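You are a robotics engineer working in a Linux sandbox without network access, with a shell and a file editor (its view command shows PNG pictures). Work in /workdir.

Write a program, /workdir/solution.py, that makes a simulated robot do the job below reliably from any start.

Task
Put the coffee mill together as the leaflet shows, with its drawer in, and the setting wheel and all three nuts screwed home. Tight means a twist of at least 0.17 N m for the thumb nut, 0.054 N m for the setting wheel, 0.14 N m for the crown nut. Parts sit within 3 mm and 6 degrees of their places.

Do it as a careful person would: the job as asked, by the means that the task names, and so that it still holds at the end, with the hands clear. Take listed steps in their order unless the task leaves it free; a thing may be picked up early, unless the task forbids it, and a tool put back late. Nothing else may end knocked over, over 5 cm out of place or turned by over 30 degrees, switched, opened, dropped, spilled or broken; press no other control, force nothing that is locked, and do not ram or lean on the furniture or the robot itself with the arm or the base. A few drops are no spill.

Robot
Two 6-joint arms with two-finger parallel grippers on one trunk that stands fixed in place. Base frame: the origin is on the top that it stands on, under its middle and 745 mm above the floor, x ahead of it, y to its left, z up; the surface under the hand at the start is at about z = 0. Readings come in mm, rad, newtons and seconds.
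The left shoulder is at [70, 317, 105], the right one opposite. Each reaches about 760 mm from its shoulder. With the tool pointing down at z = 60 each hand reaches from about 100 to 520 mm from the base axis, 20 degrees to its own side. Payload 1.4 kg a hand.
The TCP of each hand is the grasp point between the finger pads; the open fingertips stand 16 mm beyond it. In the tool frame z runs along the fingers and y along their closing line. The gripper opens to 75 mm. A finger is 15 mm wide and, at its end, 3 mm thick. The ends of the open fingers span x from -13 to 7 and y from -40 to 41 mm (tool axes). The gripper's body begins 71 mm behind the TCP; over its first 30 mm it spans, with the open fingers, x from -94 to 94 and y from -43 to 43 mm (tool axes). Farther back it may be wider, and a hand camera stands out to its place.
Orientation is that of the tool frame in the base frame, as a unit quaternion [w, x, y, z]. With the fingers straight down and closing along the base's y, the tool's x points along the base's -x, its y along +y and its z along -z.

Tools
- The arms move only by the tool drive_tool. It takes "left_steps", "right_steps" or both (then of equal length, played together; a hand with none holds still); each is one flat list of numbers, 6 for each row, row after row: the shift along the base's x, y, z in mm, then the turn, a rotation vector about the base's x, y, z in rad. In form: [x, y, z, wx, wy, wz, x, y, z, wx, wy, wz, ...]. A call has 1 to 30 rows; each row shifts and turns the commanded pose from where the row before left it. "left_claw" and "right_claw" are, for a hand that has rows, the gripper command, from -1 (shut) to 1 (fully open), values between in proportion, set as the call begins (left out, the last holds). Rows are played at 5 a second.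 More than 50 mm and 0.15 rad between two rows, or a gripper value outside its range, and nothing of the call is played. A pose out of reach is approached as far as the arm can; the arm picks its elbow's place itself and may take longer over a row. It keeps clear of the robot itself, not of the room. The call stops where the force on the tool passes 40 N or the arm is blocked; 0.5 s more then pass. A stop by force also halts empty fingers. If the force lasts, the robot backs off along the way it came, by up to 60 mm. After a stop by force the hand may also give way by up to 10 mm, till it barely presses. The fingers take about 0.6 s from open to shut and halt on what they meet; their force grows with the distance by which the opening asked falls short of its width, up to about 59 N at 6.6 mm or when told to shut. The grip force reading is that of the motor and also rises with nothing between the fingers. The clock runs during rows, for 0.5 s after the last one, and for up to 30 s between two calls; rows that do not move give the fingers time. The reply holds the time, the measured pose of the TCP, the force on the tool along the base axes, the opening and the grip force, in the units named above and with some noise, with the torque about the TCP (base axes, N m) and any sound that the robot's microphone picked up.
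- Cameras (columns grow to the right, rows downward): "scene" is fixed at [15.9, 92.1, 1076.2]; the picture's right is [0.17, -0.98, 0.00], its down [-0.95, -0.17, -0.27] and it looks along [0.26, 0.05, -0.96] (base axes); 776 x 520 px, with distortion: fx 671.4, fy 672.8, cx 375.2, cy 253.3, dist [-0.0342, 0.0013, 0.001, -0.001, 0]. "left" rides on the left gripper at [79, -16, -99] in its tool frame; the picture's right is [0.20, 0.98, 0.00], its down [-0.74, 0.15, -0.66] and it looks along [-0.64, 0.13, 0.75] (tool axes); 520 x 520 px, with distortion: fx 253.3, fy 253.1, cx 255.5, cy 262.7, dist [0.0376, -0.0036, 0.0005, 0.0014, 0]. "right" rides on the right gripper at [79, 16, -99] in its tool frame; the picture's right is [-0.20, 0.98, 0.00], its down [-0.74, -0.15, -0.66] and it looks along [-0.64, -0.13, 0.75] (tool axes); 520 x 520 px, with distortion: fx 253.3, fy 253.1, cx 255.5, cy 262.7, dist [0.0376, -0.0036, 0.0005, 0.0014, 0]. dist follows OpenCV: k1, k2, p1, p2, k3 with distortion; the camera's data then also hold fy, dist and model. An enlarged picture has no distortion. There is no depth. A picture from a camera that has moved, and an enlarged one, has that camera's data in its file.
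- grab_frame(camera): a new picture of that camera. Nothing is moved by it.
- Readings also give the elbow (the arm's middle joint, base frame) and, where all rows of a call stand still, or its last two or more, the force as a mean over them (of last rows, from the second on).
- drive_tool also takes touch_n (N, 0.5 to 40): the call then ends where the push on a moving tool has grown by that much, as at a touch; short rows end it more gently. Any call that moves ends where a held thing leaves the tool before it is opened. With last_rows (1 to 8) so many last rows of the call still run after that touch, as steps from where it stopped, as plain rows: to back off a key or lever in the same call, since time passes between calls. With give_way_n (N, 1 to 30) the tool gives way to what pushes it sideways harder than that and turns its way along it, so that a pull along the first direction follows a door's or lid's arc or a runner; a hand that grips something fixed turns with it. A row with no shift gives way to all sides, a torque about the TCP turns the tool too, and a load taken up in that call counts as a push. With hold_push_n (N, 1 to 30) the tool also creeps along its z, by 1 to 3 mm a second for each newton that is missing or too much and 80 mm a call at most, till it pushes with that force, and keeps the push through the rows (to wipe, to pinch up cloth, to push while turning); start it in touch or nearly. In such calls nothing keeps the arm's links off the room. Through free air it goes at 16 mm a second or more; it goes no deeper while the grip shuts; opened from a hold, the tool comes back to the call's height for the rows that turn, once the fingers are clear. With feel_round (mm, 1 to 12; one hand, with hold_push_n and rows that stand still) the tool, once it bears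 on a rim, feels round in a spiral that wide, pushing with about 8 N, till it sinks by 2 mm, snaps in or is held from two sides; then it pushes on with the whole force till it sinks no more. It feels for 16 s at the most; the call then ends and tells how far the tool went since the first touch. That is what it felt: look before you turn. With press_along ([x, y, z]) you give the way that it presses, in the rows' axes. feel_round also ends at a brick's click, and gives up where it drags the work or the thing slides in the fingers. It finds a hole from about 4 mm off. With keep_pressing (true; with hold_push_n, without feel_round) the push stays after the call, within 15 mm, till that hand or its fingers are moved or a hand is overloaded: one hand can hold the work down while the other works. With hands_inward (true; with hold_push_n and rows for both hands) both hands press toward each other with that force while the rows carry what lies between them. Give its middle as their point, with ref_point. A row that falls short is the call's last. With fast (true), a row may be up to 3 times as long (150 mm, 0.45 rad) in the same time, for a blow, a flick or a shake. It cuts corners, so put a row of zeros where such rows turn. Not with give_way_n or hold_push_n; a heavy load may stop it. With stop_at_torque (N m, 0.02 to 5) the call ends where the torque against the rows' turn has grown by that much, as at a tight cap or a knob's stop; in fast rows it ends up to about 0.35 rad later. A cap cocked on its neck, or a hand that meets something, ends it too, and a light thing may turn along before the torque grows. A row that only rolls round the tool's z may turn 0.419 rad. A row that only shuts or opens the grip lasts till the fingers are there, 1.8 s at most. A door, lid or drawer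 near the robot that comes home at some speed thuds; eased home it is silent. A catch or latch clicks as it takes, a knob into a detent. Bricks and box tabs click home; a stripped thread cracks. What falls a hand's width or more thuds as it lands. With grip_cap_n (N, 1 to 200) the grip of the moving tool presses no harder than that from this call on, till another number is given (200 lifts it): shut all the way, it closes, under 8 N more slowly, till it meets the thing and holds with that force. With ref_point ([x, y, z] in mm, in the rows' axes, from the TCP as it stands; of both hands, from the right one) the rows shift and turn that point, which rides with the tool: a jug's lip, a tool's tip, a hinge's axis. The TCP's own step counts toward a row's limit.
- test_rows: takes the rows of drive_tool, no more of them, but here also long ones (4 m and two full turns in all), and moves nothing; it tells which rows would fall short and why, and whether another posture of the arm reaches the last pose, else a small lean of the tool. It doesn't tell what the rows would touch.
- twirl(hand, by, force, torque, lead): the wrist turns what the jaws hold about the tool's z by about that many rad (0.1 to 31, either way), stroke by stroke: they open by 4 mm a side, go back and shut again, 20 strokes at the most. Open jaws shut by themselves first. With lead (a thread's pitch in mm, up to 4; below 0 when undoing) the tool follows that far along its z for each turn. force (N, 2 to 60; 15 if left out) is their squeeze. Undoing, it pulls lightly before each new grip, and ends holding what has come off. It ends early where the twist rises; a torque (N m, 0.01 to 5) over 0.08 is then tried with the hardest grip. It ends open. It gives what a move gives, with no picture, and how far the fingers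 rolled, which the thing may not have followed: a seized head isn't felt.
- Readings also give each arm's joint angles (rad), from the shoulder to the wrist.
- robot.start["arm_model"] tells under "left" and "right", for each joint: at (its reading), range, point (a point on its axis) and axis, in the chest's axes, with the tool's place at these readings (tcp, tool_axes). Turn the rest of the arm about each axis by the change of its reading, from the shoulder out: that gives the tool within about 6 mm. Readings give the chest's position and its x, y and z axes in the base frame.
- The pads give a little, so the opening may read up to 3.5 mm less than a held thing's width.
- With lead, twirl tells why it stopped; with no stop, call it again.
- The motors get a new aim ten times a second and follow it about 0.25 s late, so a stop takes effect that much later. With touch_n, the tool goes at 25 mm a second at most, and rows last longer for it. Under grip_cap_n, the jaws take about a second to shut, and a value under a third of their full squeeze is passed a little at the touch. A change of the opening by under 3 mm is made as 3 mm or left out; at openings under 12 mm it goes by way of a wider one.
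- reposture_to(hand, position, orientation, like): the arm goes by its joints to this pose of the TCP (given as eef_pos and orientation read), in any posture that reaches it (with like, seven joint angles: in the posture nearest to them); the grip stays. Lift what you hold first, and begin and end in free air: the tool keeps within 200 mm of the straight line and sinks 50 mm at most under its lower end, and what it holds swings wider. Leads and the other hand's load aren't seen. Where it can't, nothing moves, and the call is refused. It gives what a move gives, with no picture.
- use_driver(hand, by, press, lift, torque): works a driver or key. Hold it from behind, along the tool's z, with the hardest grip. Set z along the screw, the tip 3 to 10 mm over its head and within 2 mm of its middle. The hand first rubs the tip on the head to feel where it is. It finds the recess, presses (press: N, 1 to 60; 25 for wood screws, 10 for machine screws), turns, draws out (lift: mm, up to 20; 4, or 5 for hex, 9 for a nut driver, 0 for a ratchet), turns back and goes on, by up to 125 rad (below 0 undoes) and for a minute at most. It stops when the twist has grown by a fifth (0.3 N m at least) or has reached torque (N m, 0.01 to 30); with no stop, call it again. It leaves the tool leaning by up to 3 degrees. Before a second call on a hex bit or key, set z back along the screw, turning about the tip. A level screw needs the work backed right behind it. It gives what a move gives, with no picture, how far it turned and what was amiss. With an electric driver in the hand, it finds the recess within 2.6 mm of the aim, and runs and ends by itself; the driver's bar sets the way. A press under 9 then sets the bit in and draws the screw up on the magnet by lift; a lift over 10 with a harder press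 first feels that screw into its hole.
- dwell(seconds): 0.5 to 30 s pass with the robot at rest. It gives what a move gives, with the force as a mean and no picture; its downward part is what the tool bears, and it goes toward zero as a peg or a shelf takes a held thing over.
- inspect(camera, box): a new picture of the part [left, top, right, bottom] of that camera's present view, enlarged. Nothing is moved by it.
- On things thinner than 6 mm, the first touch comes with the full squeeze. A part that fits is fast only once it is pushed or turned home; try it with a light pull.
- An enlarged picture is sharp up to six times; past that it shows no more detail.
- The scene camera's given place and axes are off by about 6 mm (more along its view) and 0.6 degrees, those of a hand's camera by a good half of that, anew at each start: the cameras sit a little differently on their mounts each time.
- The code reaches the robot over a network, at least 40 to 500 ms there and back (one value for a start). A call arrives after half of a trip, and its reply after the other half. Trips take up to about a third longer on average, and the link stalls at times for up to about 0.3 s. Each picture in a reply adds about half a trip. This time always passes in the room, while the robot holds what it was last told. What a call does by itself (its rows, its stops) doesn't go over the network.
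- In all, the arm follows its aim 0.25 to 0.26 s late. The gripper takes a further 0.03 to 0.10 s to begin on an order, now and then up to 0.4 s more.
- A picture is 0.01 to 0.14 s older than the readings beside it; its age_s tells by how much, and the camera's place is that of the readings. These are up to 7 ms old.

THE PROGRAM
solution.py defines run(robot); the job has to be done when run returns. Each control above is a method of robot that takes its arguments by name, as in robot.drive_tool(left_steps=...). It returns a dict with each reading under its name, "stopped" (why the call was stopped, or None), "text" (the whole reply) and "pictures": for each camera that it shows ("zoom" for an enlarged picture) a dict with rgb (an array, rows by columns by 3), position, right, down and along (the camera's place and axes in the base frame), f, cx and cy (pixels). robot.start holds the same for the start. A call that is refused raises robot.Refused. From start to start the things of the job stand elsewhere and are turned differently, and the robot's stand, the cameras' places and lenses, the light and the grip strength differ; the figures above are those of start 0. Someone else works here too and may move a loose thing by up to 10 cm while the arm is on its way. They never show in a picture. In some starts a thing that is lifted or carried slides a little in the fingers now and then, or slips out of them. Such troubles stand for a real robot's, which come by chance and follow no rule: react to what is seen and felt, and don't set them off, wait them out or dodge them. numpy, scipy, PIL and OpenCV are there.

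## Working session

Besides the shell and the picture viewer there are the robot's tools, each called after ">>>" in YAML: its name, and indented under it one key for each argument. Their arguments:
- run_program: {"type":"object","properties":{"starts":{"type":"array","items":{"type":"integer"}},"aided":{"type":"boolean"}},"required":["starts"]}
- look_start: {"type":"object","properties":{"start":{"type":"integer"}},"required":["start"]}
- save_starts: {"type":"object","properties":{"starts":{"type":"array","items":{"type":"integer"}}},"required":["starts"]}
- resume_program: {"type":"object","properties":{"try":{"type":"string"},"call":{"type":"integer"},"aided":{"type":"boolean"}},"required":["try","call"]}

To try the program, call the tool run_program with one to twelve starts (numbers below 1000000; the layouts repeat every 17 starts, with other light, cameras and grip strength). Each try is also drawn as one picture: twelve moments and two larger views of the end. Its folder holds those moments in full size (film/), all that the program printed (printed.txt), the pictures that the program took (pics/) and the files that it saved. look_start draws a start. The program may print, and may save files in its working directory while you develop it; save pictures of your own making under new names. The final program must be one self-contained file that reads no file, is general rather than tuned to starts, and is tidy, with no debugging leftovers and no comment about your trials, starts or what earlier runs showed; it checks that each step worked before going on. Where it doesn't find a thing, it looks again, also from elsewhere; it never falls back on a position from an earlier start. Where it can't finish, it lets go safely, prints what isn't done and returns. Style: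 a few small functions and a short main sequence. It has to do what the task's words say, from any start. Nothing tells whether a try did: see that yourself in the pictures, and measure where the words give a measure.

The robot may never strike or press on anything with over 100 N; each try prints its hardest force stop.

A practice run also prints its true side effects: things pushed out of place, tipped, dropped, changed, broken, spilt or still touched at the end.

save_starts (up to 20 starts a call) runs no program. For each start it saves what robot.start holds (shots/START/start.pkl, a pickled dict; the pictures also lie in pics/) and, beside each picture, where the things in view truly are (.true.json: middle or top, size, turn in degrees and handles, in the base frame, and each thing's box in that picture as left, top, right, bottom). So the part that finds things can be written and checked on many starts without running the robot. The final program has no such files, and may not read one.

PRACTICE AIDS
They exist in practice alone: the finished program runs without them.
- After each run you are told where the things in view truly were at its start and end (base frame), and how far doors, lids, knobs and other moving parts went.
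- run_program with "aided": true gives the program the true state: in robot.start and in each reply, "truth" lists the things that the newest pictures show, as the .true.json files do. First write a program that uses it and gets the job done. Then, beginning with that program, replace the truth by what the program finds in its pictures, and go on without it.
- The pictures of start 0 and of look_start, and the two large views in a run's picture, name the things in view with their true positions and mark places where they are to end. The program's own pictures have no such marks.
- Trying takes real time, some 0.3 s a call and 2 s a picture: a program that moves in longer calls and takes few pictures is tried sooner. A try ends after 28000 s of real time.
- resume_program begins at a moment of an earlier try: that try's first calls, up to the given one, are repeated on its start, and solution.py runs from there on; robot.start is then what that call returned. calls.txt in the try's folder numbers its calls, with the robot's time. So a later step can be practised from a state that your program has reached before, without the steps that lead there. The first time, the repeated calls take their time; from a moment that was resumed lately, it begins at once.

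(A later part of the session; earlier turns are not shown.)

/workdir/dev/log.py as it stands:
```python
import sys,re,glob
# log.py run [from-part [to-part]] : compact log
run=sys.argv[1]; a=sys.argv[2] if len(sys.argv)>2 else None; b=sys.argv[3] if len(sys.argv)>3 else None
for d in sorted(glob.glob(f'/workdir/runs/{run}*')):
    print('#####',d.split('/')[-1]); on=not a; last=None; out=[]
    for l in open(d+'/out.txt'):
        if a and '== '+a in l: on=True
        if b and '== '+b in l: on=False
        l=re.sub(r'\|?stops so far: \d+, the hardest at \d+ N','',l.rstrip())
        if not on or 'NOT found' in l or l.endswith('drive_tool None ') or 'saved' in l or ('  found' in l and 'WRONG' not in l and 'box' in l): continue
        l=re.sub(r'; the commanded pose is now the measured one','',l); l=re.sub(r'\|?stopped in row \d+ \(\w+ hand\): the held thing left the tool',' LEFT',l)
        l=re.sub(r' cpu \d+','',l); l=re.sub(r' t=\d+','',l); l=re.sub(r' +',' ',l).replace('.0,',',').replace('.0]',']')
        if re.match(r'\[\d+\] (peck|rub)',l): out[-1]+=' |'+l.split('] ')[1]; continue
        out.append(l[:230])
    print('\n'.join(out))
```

```bash
cd /workdir && for s in 138 140 142 143 144 145 146; do python3 dev/log.py 051_start$s | grep -v "  found\| found .*\] -\?[0-9]*$" | awk '{ if ($2=="took" || $2=="sits" || $2=="==") printf "%s ", ($2=="took" ? "took " $3 " " $4 : ($2=="sits" ? "ok" : "\n" $0)); else printf "\n    %s", $0; if (index($0,"|peck")||index($0,"|rub")) printf " (%d stalls)", gsub(/\|/,"|") }' | grep "####\|TROUBLE\|MOVED\|>>\|stalls\|crank\|knob\|tighten\|drawer out\|found" | cut -c1-215; done; grep -h "== crown" runs/051*/out.txt
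```

```text
    ##### 051_start138
    [39] found first board [38] (327.6,463.4,0.0 yaw 95.6 tilt 0.0) ?
    [40] found second board [38] (364.8,-112.6,0.5 yaw 92.2 tilt 0.0) ?
    [43] found first board [42] (328.3,471.4,0.0 yaw 95.9 tilt 0.0) ?
    [47] found second board [46] (361.9,-113.1,0.1 yaw 92.5 tilt 0.0) ?
    [106] MOVED mill box [290. 180. 69.] [325. 113. 69.] -91.0 0
    [158] TROUBLE the drawer doesn't sit right ['attach'] [([327, 110, 31], -91, 0, [10, 51])]
    [175] MOVED mill box [342. 110. 69.] [351. 109. 69.] -92.0 0
    [178] MOVED mill box [351. 109. 69.] [363. 108. 69.] -92.0 0ok 
    [196] MOVED mill box [363. 108. 69.] [264. 107. 69.] -82.0 0
    [197] MOVED mill box [264. 107. 69.] [256. 106. 69.] -81.0 0
    [222] drawer out 2.6 [([-0.5, -63, 10.8], 0, 0, [10, 51])]
    [233] drawer out 0.6 [([-0.2, -61, 10.8], 0, 0, [10, 51])]took left 61.4  (3 stalls)ok 
[467] == bridge took left 19.5  (2 stalls)ok 
    [614] >> drive_tool stopped in row 15 (left hand): the torque grew by the amount asked stopped in row 15 (left hand): the torque grew by the amount asked
    [618] tighten True 123.4 [54, -6] [-73]ok 
    [717] >> drive_tool stopped in row 17 (left hand): the torque grew by the amount asked stopped in row 17 (left hand): the torque grew by the amount asked
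    [720] tighten True 123.4 [54, 36] [-73]ok 
    [871] tighten True 126.9 [14] [-105]ok 
[875] == crank took left 19.5 ok 
    [1071] crank -37.8 [([1, 0.3, 143], -34, 0, [143, 179])]
    [1087] knob 22.7
    [1093] >> drive_tool stopped in row 3 (left hand): the torque grew by the amount asked stopped in row 3 (left hand): the torque grew by the amount asked
    [1097] tighten True 151.2 [53] [-124]ok 
    [1115] crank -1.0 [([0.2, 0.7, 143], 0, 0, [143, 179])]
    [1119] drawer out 0.5 [([1, -61.1, 10.8], 0, 0, [10, 51])]
    ##### 051_start140
    [41] found first board [40] (340.3,-109.9,-0.5 yaw 91.3 tilt 0.0) ?
    [42] found second board [40] (340.5,472.5,-0.9 yaw 88.0 tilt 0.0) ?
    [46] found first board [45] (344.6,-109.8,-1.4 yaw 91.4 tilt 0.0) ?
    [49] found second board [48] (347.5,478.7,0.0 yaw 87.9 tilt 0.0) ?
    [151] MOVED mill box [392. 213. 69.] [247. 108. 69.] -80.0 0
    [163] drawer out 1.5 [([1, -62.1, 10.8], 1, 0, [10, 51])]took left 61.8 
    [172] >> drive_tool LEFT LEFT
    [172] TROUBLE the right hand was stopped: LEFT ['attach', 'present', 'move', 'withdraw', 'travel'] [([281, 402, 21], -2, 0, [16, 25])]
    [187] drawer out 1.6 [([1, -62.1, 10.8], 1, 0, [10, 51])]took left 61.6  (3 stalls)ok 
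    [255] >> drive_tool LEFT LEFT
    [255] TROUBLE the left hand was stopped: LEFT ['attach', 'present', 'move', 'travel'] [([428, 470, 18], -91, 0, [8, 28])]
[333] == hopper took right 34.6  (3 stalls)
    [381] TROUBLE the right hand doesn't reach ['attach', 'put_down', 'lower', 'peck', 'path'] [([256, 108, 102], -81, 2, [85, 120])]
    [389] TROUBLE the right hand doesn't reach ['attach', 'present', 'move', 'route', 'route'] [([276, -420, 176], -134, 13, [149, 204])]
[403] == hopper took right 33.2  (1 stalls)ok 
[531] == bridge took left 19.2  (4 stalls)ok 
    [683] >> drive_tool stopped in row 21 (left hand): the torque grew by the amount asked stopped in row 21 (left hand): the torque grew by the amount asked
    [686] tighten True 123.5 [41, -9] [-76]ok 
    [788] >> drive_tool stopped in row 17 (left hand): the torque grew by the amount asked stopped in row 17 (left hand): the torque grew by the amount asked
    [792] tighten True 123.5 [41, 35] [-76]ok 
    [941] tighten True 126.9 [11] [-115]ok 
[945] == crank took left 19.4 ok 
    [1164] crank -41.0 [([-0.1, -0.1, 143], -34, 0, [143, 179])]
    [1180] knob 22.7
    [1185] >> drive_tool stopped in row 10 (left hand): the torque grew by the amount asked stopped in row 10 (left hand): the torque grew by the amount asked
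    [1193] tighten True 151.0 [-24] [-119]ok 
    [1212] crank 0.1 [([-0.7, -0.8, 143], 0, 0, [143, 179])]
    [1216] drawer out 1.6 [([0.3, -62.1, 10.8], 0, 0, [10, 51])]
    ##### 051_start142
    [38] found first board [37] (337.9,-118.7,-0.0 yaw 92.2 tilt 0.0) ?
    [39] found second board [37] (335.6,466.8,0.5 yaw 86.5 tilt 0.0) ?
    [43] found first board [42] (347.9,-126.4,1.7 yaw 92.6 tilt 0.0) ?
    [49] found second board [45] (338.6,376.1,1.0 yaw 87.4 tilt 0.0) ?
    [113] MOVED mill box [378. 183. 69.] [330. 98. 69.] -91.0 0
    [131] >> drive_tool LEFT LEFT
    [131] TROUBLE the left hand was stopped: LEFT ['attach', 'slide_in', 'move', 'travel'] [([304, 292, 21], -87, 0, [0, 41])]
    [178] >> drive_tool LEFT LEFT
    [178] TROUBLE the left hand was stopped: LEFT ['attach', 'slide_in', 'move', 'travel'] [([211, 540, 28], -25, 8, [-1, 58])]
    [227] MOVED mill box [329. 92. 69.] [337. 91. 69.] -91.0 0ok 
    [244] MOVED mill box [339. 92. 69.] [244. 90. 69.] -92.0 0
    [286] drawer out 1.6 [([0.5, -61.8, 10.8], 0, 0, [10, 51])]took left 61.4  (1 stalls)ok 
[402] == hopper took right 34.9  (1 stalls)ok 
[519] == bridge took left 19.4  (3 stalls)ok 
    [672] >> drive_tool stopped in row 16 (left hand): the torque grew by the amount asked stopped in row 16 (left hand): the torque grew by the amount asked
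    [676] tighten True 123.3 [53, 4] [-59]ok 
    [781] >> drive_tool stopped in row 17 (left hand): the torque grew by the amount asked stopped in row 17 (left hand): the torque grew by the amount asked
    [784] tighten True 123.4 [53, 40] [-59]ok 
    [929] tighten True 126.9 [17] [-91]ok 
[933] == crank took left 19.6 ok 
    [1129] crank -24.9 [([-0.6, 0.4, 143], -24, 0, [143, 179])]
    [1142] knob 22.9
    [1148] >> drive_tool stopped in row 4 (left hand): the torque grew by the amount asked stopped in row 4 (left hand): the torque grew by the amount asked
    [1151] tighten True 151.2 [52] [-111]ok 
    [1171] crank -0.8 [([-0.6, 0.2, 143], 0, 0, [143, 179])]
    [1174] drawer out 1.4 [([0.5, -61.8, 10.8], 0, 0, [10, 51])]
    ##### 051_start143
    [10] found box [6] (391,173,1.7 yaw -106.6 tilt 0.0) [6, -17, 2] 0 WRONG
    [41] found first board [40] (351.7,-117.6,0.0 yaw 91.5 tilt 0.0) ?
    [42] found second board [40] (358.6,432.6,1.9 yaw 85.8 tilt 0.0) ?
    [46] found first board [45] (341.5,-92.2,1.6 yaw 92.4 tilt 0.0) ?
    [50] found second board [48] (344.7,462.4,0.0 yaw 86.5 tilt 0.0) ?
    [106] MOVED mill box [377. 193. 69.] [340. 121. 69.] -91.0 0
    [122] >> drive_tool LEFT LEFT
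    [122] TROUBLE the left hand was stopped: LEFT ['attach', 'slide_in', 'move', 'travel'] [([309, 454, 38], -82, 13, [7, 68])]
    [171] MOVED mill box [346. 116. 69.] [355. 114. 69.] -91.0 0ok 
    [187] MOVED mill box [356. 114. 69.] [270. 117. 69.] -82.0 0
    [197] drawer out 1.8 [([-0.1, -62, 10.8], 0, 0, [10, 51])]took left 61.2 ok 
[268] == spindle took left 9.0  (1 stalls)ok 
[301] == hopper took right 34.7  (3 stalls)ok 
[396] == second pillar took left 12.5  (1 stalls)ok 
[439] == bridge took left 19.1  (7 stalls)ok 
    [609] >> drive_tool stopped in row 16 (left hand): the torque grew by the amount asked stopped in row 16 (left hand): the torque grew by the amount asked
    [612] tighten True 123.6 [-7, 57] [-58]ok 
    [716] >> drive_tool stopped in row 17 (left hand): the torque grew by the amount asked stopped in row 17 (left hand): the torque grew by the amount asked
    [720] tighten True 123.5 [33, 58] [-58]ok 
    [874] tighten True 127.1 [17] [-93]ok 
[878] == crank took left 19.9 ok 
    [1059] crank -34.5 [([-1.1, -0.4, 143], -34, 0, [143, 179])]
    [1071] knob 22.6
    [1076] >> drive_tool stopped in row 9 (left hand): the torque grew by the amount asked stopped in row 9 (left hand): the torque grew by the amount asked
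    [1087] tighten False 151.1 [-70] [-127]
    [1093] >> drive_tool stopped in row 3 (left hand): the torque grew by the amount asked stopped in row 3 (left hand): the torque grew by the amount asked
    [1097] tighten True 151.2 [-83] [-128]ok 
    [1126] crank -1.9 [([-0.8, 0.9, 143], 0, 0, [143, 179])]
    [1130] drawer out 1.8 [([-0.1, -62, 10.8], 0, 0, [10, 51])]
    ##### 051_start144
    [38] found first board [37] (348.5,-109.4,-1.1 yaw 90.4 tilt 0.0) ?
    [39] found second board [37] (322.3,446.6,-2.0 yaw 93.9 tilt 0.0) ?
    [43] found first board [42] (368.2,-102.6,0.8 yaw 90.0 tilt 0.0) ?
    [46] found second board [45] (343.4,457.1,0.3 yaw 93.7 tilt 0.0) ?
    [103] MOVED mill box [301. 203. 69.] [317. 112. 69.] -89.0 0
    [169] MOVED mill box [334. 109. 69.] [271. 97. 69.] -82.0 0
    [170] MOVED mill box [271. 97. 69.] [255. 96. 69.] -82.0 0
    [172] MOVED mill box [255. 96. 69.] [244. 95. 69.] -82.0 0
    [201] MOVED mill box [241. 100. 69.] [213. 103. 69.] -88.0 0
    [211] drawer out 9.0 [([-0.4, -68.8, 10.8], 0, 0, [10, 51])]
    [222] drawer out 0.7 [([-0.2, -60.8, 10.8], 0, 0, [10, 51])]took left 61.5  (1 stalls)ok 
[363] == first pillar took left 11.9  (1 stalls)ok 
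[414] == second pillar took left 12.2  (1 stalls)ok 
[457] == bridge took left 19.4  (1 stalls)ok 
[501] == first thumb nut took left 22.1  (1 stalls)
    [603] >> drive_tool stopped in row 20 (left hand): the torque grew by the amount asked stopped in row 20 (left hand): the torque grew by the amount asked
    [607] tighten True 123.2 [50, -1] [-52]ok 
    [704] >> drive_tool stopped in row 17 (left hand): the torque grew by the amount asked stopped in row 17 (left hand): the torque grew by the amount asked
    [708] tighten True 123.2 [50, 38] [-52]ok 
    [725] MOVED crank board [ 356. -104. 8.] [ 338. -100. 8.] -94.0 0
    [725] MOVED mill crank [345. -16. 34.] [335. -12. 34.] -3.0 0
    [725] MOVED crown nut [ 320. -194. 17.] [ 300. -189. 17.] -94.0 0
    [725] MOVED setting wheel [ 320. -134. 13.] [ 303. -129. 13.] -93.0 0
    [726] TROUBLE the fingers missed the thrust washer ['attach', 'fetch', 'take', 'grasp'] [([210, -27, 10], -78, 0, [8, 12])]
    [875] tighten True 126.9 [17] [-86]ok 
[879] == crank took left 19.7 
    [897] >> drive_tool LEFT LEFT
    [897] TROUBLE the left hand was stopped: LEFT ['attach', 'present', 'move', 'travel'] [([334, 21, 27], 28, 8, [1, 54])]
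[905] == crank took left 19.7 ok 
    [954] >> drive_tool LEFT heard: thud LEFT
    [954] TROUBLE the right hand was stopped: LEFT ['attach', 'fetch', 'put_aside', 'set_down', 'move', 'travel'] [([141, -13, 9], -54, 0, [0, 17])]
    [984] >> drive_tool LEFT heard: thud LEFT
    [984] TROUBLE the left hand was stopped: LEFT ['attach', 'present', 'move', 'travel'] [([56, -12, 9], -176, 155, [-4, 22])]
    [1214] TROUBLE the crown nut can't be found ['recover', 'find'] [([56, -12, 9], -176, 155, [-4, 22])]
    [1337] TROUBLE there is no room to put down the crown nut ['attach', 'fetch', 'put_aside'] [([56, -12, 9], -176, 155, [-4, 22])]
    [1494] TROUBLE there is no room to put down the crown nut ['attach', 'fetch', 'put_aside'] [([56, -12, 9], -176, 155, [-4, 22])]
    [1720] TROUBLE the crown nut can't be found ['recover', 'find'] [([56, -12, 9], -176, 155, [-4, 22])]
    [1948] TROUBLE the crown nut can't be found ['recover', 'find'] [([56, -12, 9], -176, 155, [-4, 22])]
    ##### 051_start145
    [38] found first board [37] (341,-105,2.1 yaw 91.0 tilt 0.0) ?
    [39] found second board [37] (340.2,450.9,0.0 yaw 93.3 tilt 0.0) ?
    [43] found first board [42] (344.2,-106.9,2.1 yaw 91.0 tilt 0.0) ?
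    [48] found second board [45] (348.3,465.2,0.0 yaw 92.9 tilt 0.0) ?
    [105] MOVED mill box [298. 214. 69.] [327. 112. 69.] -90.0 0
    [168] MOVED mill box [341. 106. 69.] [221. 109. 69.] -91.0 0
    [178] drawer out 1.8 [([1, -61.8, 10.8], 0, 0, [10, 51])]took left 61.6  (2 stalls)ok 
[388] == second pillar took left 12.5  (1 stalls)ok 
    [577] >> drive_tool stopped in row 19 (left hand): the torque grew by the amount asked stopped in row 19 (left hand): the torque grew by the amount asked
    [580] tighten True 123.3 [1, 62] [-54]ok 
    [685] >> drive_tool stopped in row 20 (left hand): the torque grew by the amount asked stopped in row 20 (left hand): the torque grew by the amount asked
    [689] tighten True 123.4 [39, 62] [-54]ok 
    [708] MOVED crown nut [ 309. -196. 17.] [ 316. -201. 17.] -92.0 0
    [708] MOVED setting wheel [ 308. -136. 13.] [ 318. -141. 13.] -92.0 0
    [708] MOVED crank board [ 343. -105. 8.] [ 356. -114. 8.] -92.0 0
    [708] MOVED mill crank [330. -17. 34.] [343. -22. 34.] -1.0 0took left 20.9 
    [716] TROUBLE the left hand doesn't reach ['attach', 'present', 'steer', 'aim', 'path'] [([231, 102, 188], -91, 15, [182, 193])]
    [720] >> drive_tool None heard: thud
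    [722] TROUBLE the thrust washer has slipped ['attach', 'fetch', 'check_hold', 'held'] [([280, 398, 10], -135, 0, [8, 12])]ok 
[792] == setting wheel took left 30.8  (1 stalls)
    [902] tighten True 126.8 [17] [-87]ok 
[906] == crank took left 19.8 ok 
    [1144] crank -14.1 [([0.2, -0.6, 143], -13, 0, [143, 179])]
    [1156] knob 22.8
    [1162] >> drive_tool stopped in row 3 (left hand): the torque grew by the amount asked stopped in row 3 (left hand): the torque grew by the amount asked
    [1167] tighten True 151.2 [-45] [-100]ok 
    [1187] crank 0.1 [([-1.5, 0.8, 143], 0, 0, [143, 179])]
    [1190] drawer out 1.5 [([1.3, -61.8, 10.8], 0, 0, [10, 51])]
    ##### 051_start146
    [43] found first board [39] (256,467.3,0.1 yaw 87.1 tilt 0.0) ?
    [47] found second board [39] (259.3,-142.7,1.5 yaw 92.1 tilt 0.0) ?
    [50] found first board [49] (245.8,474.9,4.4 yaw 87.1 tilt 0.0) ?
    [54] found second board [53] (252.9,-140.6,2.3 yaw 92.3 tilt 0.0) ?
    [118] MOVED mill box [219. 205. 69.] [327. 101. 69.] -90.0 0
    [134] TROUBLE the drawer isn't seen between the fingers ['attach', 'slide_in', 'take', 'check_hold'] [([184, 535, 29], -94, 0, [8, 49])]
    [135] >> drive_tool LEFT LEFT
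    [147] TROUBLE the drawer has slipped ['attach', 'slide_in', 'check_hold', 'held'] [([184, 535, 29], -94, 0, [8, 49])]
    [213] MOVED mill box [343. 98. 69.] [244. 95. 69.] -91.0 0
    [239] drawer out 1.0 [([1.2, -60.8, 10.8], 0, 0, [10, 51])]took left 61.5  (3 stalls)ok 
[438] == second pillar took left 12.8  (1 stalls)ok 
    [632] >> drive_tool stopped in row 20 (left hand): the torque grew by the amount asked stopped in row 20 (left hand): the torque grew by the amount asked
    [637] tighten True 123.3 [50, 3] [-60]ok 
    [738] >> drive_tool stopped in row 20 (left hand): the torque grew by the amount asked stopped in row 20 (left hand): the torque grew by the amount asked
    [742] tighten True 124.4 [49, 41] [-60]ok 
    [766] TROUBLE the fingers missed the thrust washer ['attach', 'fetch', 'take', 'grasp'] [([168, -114, 18], -88, 0, [16, 20])]
    [792] TROUBLE the fingers missed the thrust washer ['attach', 'fetch', 'take', 'grasp'] [([168, -114, 18], -88, 0, [16, 20])]
    [818] TROUBLE the fingers missed the thrust washer ['attach', 'fetch', 'take', 'grasp'] [([168, -114, 18], -88, 0, [16, 20])]
    [844] TROUBLE the fingers missed the thrust washer ['attach', 'fetch', 'take', 'grasp'] [([168, -114, 18], -88, 0, [16, 20])]
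    [870] TROUBLE the fingers missed the thrust washer ['attach', 'fetch', 'take', 'grasp'] [([168, -114, 18], -88, 0, [16, 20])]
    [896] TROUBLE the fingers missed the thrust washer ['attach', 'fetch', 'take', 'grasp'] [([168, -114, 18], -88, 0, [16, 20])]
    [1049] tighten True 127.0 [32] [-91]ok 
[1053] == crank took left 19.5 ok 
[1094] == crown nut took left 19.9  (2 stalls)
    [1314] crank -21.0 [([0, 0.4, 143], -21, 0, [143, 179])]
    [1326] knob 22.9
    [1331] >> drive_tool stopped in row 8 (left hand): the torque grew by the amount asked stopped in row 8 (left hand): the torque grew by the amount asked
    [1340] tighten True 151.1 [-53] [-115]ok 
    [1359] crank -0.8 [([0.4, -0.1, 143], 1, 0, [143, 179])]
    [1362] drawer out 0.9 [([0.5, -61.8, 10.8], 0, 0, [10, 51])]
[921 t=1402] == crown nut cpu 198
[983 t=1734] == crown nut cpu 255
[975 t=1700] == crown nut cpu 256
[918 t=1768] == crown nut cpu 208
[944 t=1552] == crown nut cpu 239
[975 t=1630] == crown nut cpu 272
[1337 t=2041] == crown nut cpu 422
[1494 t=2231] == crown nut cpu 492
[949 t=1497] == crown nut cpu 234
[1094 t=1916] == crown nut cpu 350
```

```bash
cd /workdir && wc -l src/*.py && cat build.sh && cat src/a_geometry.py src/b_models.py
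```

```text
   166 src/a_geometry.py
    92 src/b_models.py
   254 src/c_vision.py
   268 src/d_arm.py
    59 src/e_calibration.py
   101 src/f_parts.py
    90 src/g_bench.py
   158 src/h_lookout.py
   138 src/i_handling.py
   272 src/j_fitting.py
   148 src/k_screwing.py
   156 src/l_workshop.py
    16 src/m_main.py
  1918 total
#!/bin/sh
# build.sh final|dev: writes solution.py
cd /workdir
if [ "$1" = final ]; then cat src/*.py > solution.py; else cp dev/dev_solution.py solution.py; fi
"""Assembles the coffee mill in the order of its leaflet.

The arms' readings are a few degrees off, so everything is placed by sight: models of the parts are fitted to the
edges in the pictures, and the held part is steered until it lies over its place. Lengths are in mm.
"""
from collections import namedtuple
from contextlib import suppress

import cv2
import numpy as np
from scipy.linalg import block_diag
from scipy.spatial.transform import Rotation


# ---------------------------------------------------------------- poses

def turn(vector):
    """The pose that turns by a rotation vector (rad)."""
    pose = np.eye(4)
    pose[:3, :3] = cv2.Rodrigues(np.asarray(vector, float))[0]
    return pose


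def at(x=0, y=0, z=0, yaw=0):
    """An upright pose; yaw in degrees."""
    pose = turn([0, 0, np.radians(yaw)])
    pose[:3, 3] = x, y, z
    return pose


def pitch(degrees):
    return turn([0, np.radians(degrees), 0])


def roll(degrees):
    return turn([np.radians(degrees), 0, 0])


def frame(axes, origin):
    pose = at(*origin)
    pose[:3, :3] = Rotation.from_matrix(np.transpose(axes)).as_matrix()
    return pose


def pointing(x, y, z, heading=0, lean=0):
    """A tool pose with the fingers down, their tips leaning out along the heading."""
    return at(x, y, z, heading) @ pitch(180 - lean)


def inv(pose):
    return np.linalg.inv(pose)


def apply(pose, points):
    return np.asarray(points, float) @ pose[:3, :3].T + pose[:3, 3]


def nudge(pose, step):
    """Shifts a pose by step[:3] and turns it about its own origin by step[3:], both in the outer axes."""
    moved = turn(step[3:]) @ pose
    moved[:3, 3] = pose[:3, 3] + step[:3]
    return moved


def gap(start, end):
    """The step that nudges one pose onto another."""
    return np.r_[end[:3, 3] - start[:3, 3], Rotation.from_matrix(end[:3, :3] @ start[:3, :3].T).as_rotvec()]


def twist_at(axes, origin, point):
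    """How a nudge along and about the axes at an origin shows as a nudge at another point."""
    return np.block([[axes, np.cross(axes.T, point - origin).T], [np.zeros((3, 3)), axes]])


def yaw_of(pose):
    return np.degrees(np.arctan2(pose[1, 0] - pose[0, 1], pose[0, 0] + pose[1, 1]))


def upright(pose):
    return at(*pose[:3, 3], yaw_of(pose))


def heading_of(tool):
    return yaw_of(tool @ pitch(180))


def tilt_of(pose):
    return np.degrees(np.arccos(np.clip(pose[2, 2], -1, 1)))


def wrap(angle, period=360):
    return (angle + period / 2) % period - period / 2


def norm(vector):
    return np.linalg.norm(vector, axis=-1)


def unit(vector):
    return vector / norm(vector)[..., None]


# ---------------------------------------------------------------- meshes

class Mesh:
    """Quads and the edges between them; each edge is (vertex, vertex, quad, quad)."""

    def __init__(self, points, quads, edges):
        self.points, self.quads, self.edges = points, quads, edges
        corners = points[quads]
        normals = np.cross(corners[:, 2] - corners[:, 0], corners[:, 3] - corners[:, 1])
        self.normals = normals / (norm(normals)[:, None] + 1e-12)
        self.sharp = (self.normals[edges[:, 2]] * self.normals[edges[:, 3]]).sum(1) < 0.8

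    def __add__(self, other):
        shift = [len(self.points)] * 2 + [len(self.quads)] * 2
        return Mesh(np.vstack([self.points, other.points]), np.vstack([self.quads, other.quads + shift[0]]),
                    np.vstack([self.edges, other.edges + shift]))

    def moved(self, pose):
        return Mesh(apply(pose, self.points), self.quads, self.edges)


def loft(rings):
    """The skin over a sequence of counterclockwise rings of points."""
    rings = np.asarray(rings, float)
    index = np.arange(rings.shape[0] * rings.shape[1]).reshape(rings.shape[:2])
    after, before = np.roll(index, -1, 1), np.roll(index, 1, 1)
    quads = np.stack([index[:-1], after[:-1], after[1:], index[1:]], -1)
    around = np.stack([index[1:-1], after[1:-1], index[:-2], index[1:-1]], -1)
    along = np.stack([index[:-1], index[1:], before[:-1], index[:-1]], -1)
    return Mesh(rings.reshape(-1, 3), quads.reshape(-1, 4), np.vstack([around.reshape(-1, 4), along.reshape(-1, 4)]))


def lathe(*profile, x=0, y=0, sides=32):
    """A solid of revolution from (radius, z) pairs that run upward on its outside."""
    angle = np.arange(sides) * 2 * np.pi / sides
    return loft([np.c_[x + r * np.cos(angle), y + r * np.sin(angle), np.full(sides, z)] for r, z in profile])


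def outline(x0, x1, y0, y1, z, corner):
    """A rectangle with rounded corners as a ring of points."""
    centres = [(x1 - corner, y1 - corner), (x0 + corner, y1 - corner), (x0 + corner, y0 + corner),
               (x1 - corner, y0 + corner)]
    arc = np.radians([0, 22.5, 45, 67.5, 90] if corner else [45])
    return np.array([(x + corner * np.cos(a + k * np.pi / 2), y + corner * np.sin(a + k * np.pi / 2), z)
                     for k, (x, y) in enumerate(centres) for a in arc])


def solid(*rings):
    """A loft that is closed at both ends."""
    first, last = (np.zeros_like(ring, float) + np.mean(ring, 0) for ring in (rings[0], rings[-1]))
    return loft([first, *rings, last])


def block(x0, x1, y0, y1, z0, z1, corner=0, bevel=0):
    """A block with rounded upright edges and a bevel round its top."""
    rings = [outline(x0, x1, y0, y1, z, corner) for z in (z0, z1 - bevel)]
    if bevel:
        rings.append(outline(x0 + bevel, x1 - bevel, y0 + bevel, y1 - bevel, z1, corner))
    return solid(*rings)


def hole(radius, z, x=0, y=0, sides=24):
    """The mouth of a hole in an upward face."""
    return lathe((radius + 0.05, z + 0.02), (radius, z + 0.02), (radius, z), x=x, y=y, sides=sides)


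# ---------------------------------------------------------------- the parts, each with its origin on its axis, at its foot

def tube(inner, outer, height, sides=32):
    return lathe((inner, 0), (outer, 0), (outer, height), (inner, height), (inner, 0), (outer, 0), sides=sides)


def stud(x):
    return lathe((3, 61), (3, 62), (2.95, 136.5), (2, 137.5), (0, 137.5), x=x, sides=16)


MESHES = {
    "box": block(-72, 72, -85, 68, 0, 10, bevel=3) + block(-65.8, 65.8, -63.8, 63.8, 52, 62, 4)
    + block(-60.8, -41.5, -60, 60, 10, 52) + block(41.5, 60.8, -60, 60, 10, 52) + block(-41.5, 41.5, 50, 59, 10, 52)
    + hole(19, 62, sides=32) + stud(-50) + stud(50),
    "drawer": block(-45.8, 45.8, -5.3, 0, 0.6, 40.5) + block(-39.8, -36, 0, 97.7, 0, 34.1) + block(36, 39.8, 0, 97.7, 0, 34.1)
    + block(-37, 37, 97.2, 102.2, 0, 33.6) + block(-36, 36, 0, 97.2, 0, 3.3)
    + lathe((4, -1), (4, 0), (4, 6.5), (7.5, 7.5), (9, 16.5), (6, 20.2), (0, 20.2), sides=20).moved(
        at(0, -5.3, 21.2) @ roll(90)),
    "seat": block(-60.8, 60.8, -30.8, 30.8, 0, 5, 5.5) + lathe((30.5, 4), (30.5, 5), (30.5, 9), (28.3, 9), (26.3, 7), (26.3, 5), (0, 5))
    + hole(3.75, 5, -50) + hole(3.75, 5, 50) + hole(4.5, 5) + hole(4.5, 5, 0, -12.5) + hole(4.5, 5, 0, 12.5),
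    "ring": lathe((16.5, 0), (26, 0), (26, 19), (25, 20), (20.5, 20), (16.5, 0), (26, 0)),
    "spindle": lathe((0, 0), (15.5, 0), (8, 18), (5, 18), (5, 56.2), (4.8, 57), (4.8, 71), (5, 71.3), (5, 73.6),
                     (4.7, 73.6), (4.7, 82.5), (3, 82.5), (3, 91.8), (2, 93), (0, 93), sides=24),
    "hopper": lathe((26.6, 0), (30.2, 0), (30.2, 9), (41.5, 32), (38.2, 32), (26.6, 9), (21, 9), (21, 6), (26.6, 6),
                    (26.6, 0), (30.2, 0), sides=40),
    "pillar": tube(3.5, 7, 50.7, 24),
    "bridge": block(-60.8, 60.8, -9.8, 9.8, 0, 6, 4.4) + hole(3.7, 6, -50) + hole(3.7, 6, 50) + hole(5.6, 6),
    "nut": lathe((3.3, 0), (8, 0), (8, 3), (12.5, 3), (12.5, 12), (3.3, 12), (3.3, 0), (8, 0)),
    "washer": tube(5.5, 11, 4),
    "wheel": tube(5.4, 17, 10),
    "crank": block(-9.9, 9.9, -9.9, 9.9, 0, 8.8, 3.8) + block(9, 85, -5.5, 5.5, 0, 4.9) + block(-30, -9, -5.5, 5.5, 0, 4.9)
    + hole(5.6, 8.8, sides=4).moved(at(yaw=45)) + lathe((0, 0), (12, 0), (12, 11), (9, 14), (0, 14), x=-35.7)
    + lathe((7, 4), (7, 4.9), (12, 20), (12.1, 29.8), (7, 36), (0, 36), x=76.2, sides=24),
    "crown": lathe((0, 0), (7.5, 0), (7.5, 3), (11, 3), (11, 12), (9.3, 12), (8.5, 14), (6.8, 15.6), (4, 16.7), (0, 17)),
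    "board": block(-120, 120, -135, 135, 0, 8, bevel=1.5),
}

# The things' colours, as View.tints gives them.
TINTS = {"box": (0.48, -0.31, 4), "drawer": (0.3, -0.43, 4.6), "seat": (-0.47, -0.27, 4.4), "ring": (0, -0.03, 4.3),
         "spindle": (0.03, 0, 4.6), "hopper": (1.1, -0.06, 4.25), "pillar": (0.27, -0.9, 4.25),
         "bridge": (-0.47, -0.25, 4.35), "nut": (0.38, -0.98, 4.1), "washer": (0.03, 0, 5.4), "wheel": (0.1, -0.05, 3.75),
         "crank": (0.12, -0.1, 4.65), "crown": (0.05, -0.04, 4.65), "board": (0, -0.15, 4.5)}
# The turn after which a thing looks the same; round things are tried in steps of ROUND.
SYMMETRY, ROUND = {"box": 360, "drawer": 360, "crank": 360, "seat": 180, "bridge": 180, "board": 180}, 15
# The stretch of the table that the hands can search, along x and y.
TABLE = (110, 640), (-680, 720)

# Sections of a finger: z in the tool frame, its span along x, and its faces' distances from the opening.
FINGER = [(-55, -64.2, 9.3, 3.75, 23.2), (-40, -54.7, 9.2, 2.85, 17.3), (-22, -37.2, 9.1, 1.4, 9.75),
          (-8, -24.8, 8.2, 0.55, 5.55), (4, -13.7, 7.9, -0.1, 3.95), (14.5, -4.1, 7.3, -0.05, 2.05),
          (16, -2.4, 4.7, 0.45, 2.05)]
PALM = block(-90, 11, -60, 60, -78, -55) + lathe((0, -170), (30, -170), (30, -78), (0, -78), x=-44, sides=12)
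TRUNK = lathe((0, 0), (50, 0), (50, 60), (30, 60), (30, 900), (0, 900), sides=12)


def fingers(opening):
    first, second = (solid(*[outline(back, front, *sorted(side * (opening / 2 + np.array(faces))), z, 0)
                             for z, back, front, *faces in FINGER]) for side in (1, -1))
    return first + second


def hand_points(opening):
    """Points on the side of the hand that faces the work: its fingers, its body and its camera."""
    body = [(x, y, -71) for x in range(-94, 40, 22) for y in (-44, -22, 0, 22, 44)]
    camera = [(x, y, z) for x, z in ((55, -80), (75, -75), (95, -88), (110, -110)) for y in (-35, -12, 12, 35)]
    return np.vstack([fingers(opening).points, body, camera])


class Relief:
    """How high things stand on the table, each widened by a margin."""

    CELL, CELLS = 3, 640

    def __init__(self, meshes, margin):
        quads = np.vstack([mesh.points[mesh.quads] for mesh in meshes])
        heights = np.zeros((self.CELLS, self.CELLS), np.float32)
        for quad in quads[np.argsort(quads[..., 2].max(1))]:
            cv2.fillConvexPoly(heights, self.cells(quad), quad[:, 2].max())
        size = 2 * round(margin / self.CELL) + 1
        self.heights = cv2.dilate(heights, cv2.getStructuringElement(cv2.MORPH_ELLIPSE, (size, size)))

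    def cells(self, points):
        return np.clip(np.rint(points[:, :2] / self.CELL + self.CELLS / 2), 0, self.CELLS - 1).astype(np.int32)

    def under(self, points):
        return self.heights[tuple(self.cells(points).T[::-1])]

    def depth(self, points):
        """How deep the deepest of the points lies in the things."""
        return (self.under(points) - points[:, 2]).max()
```

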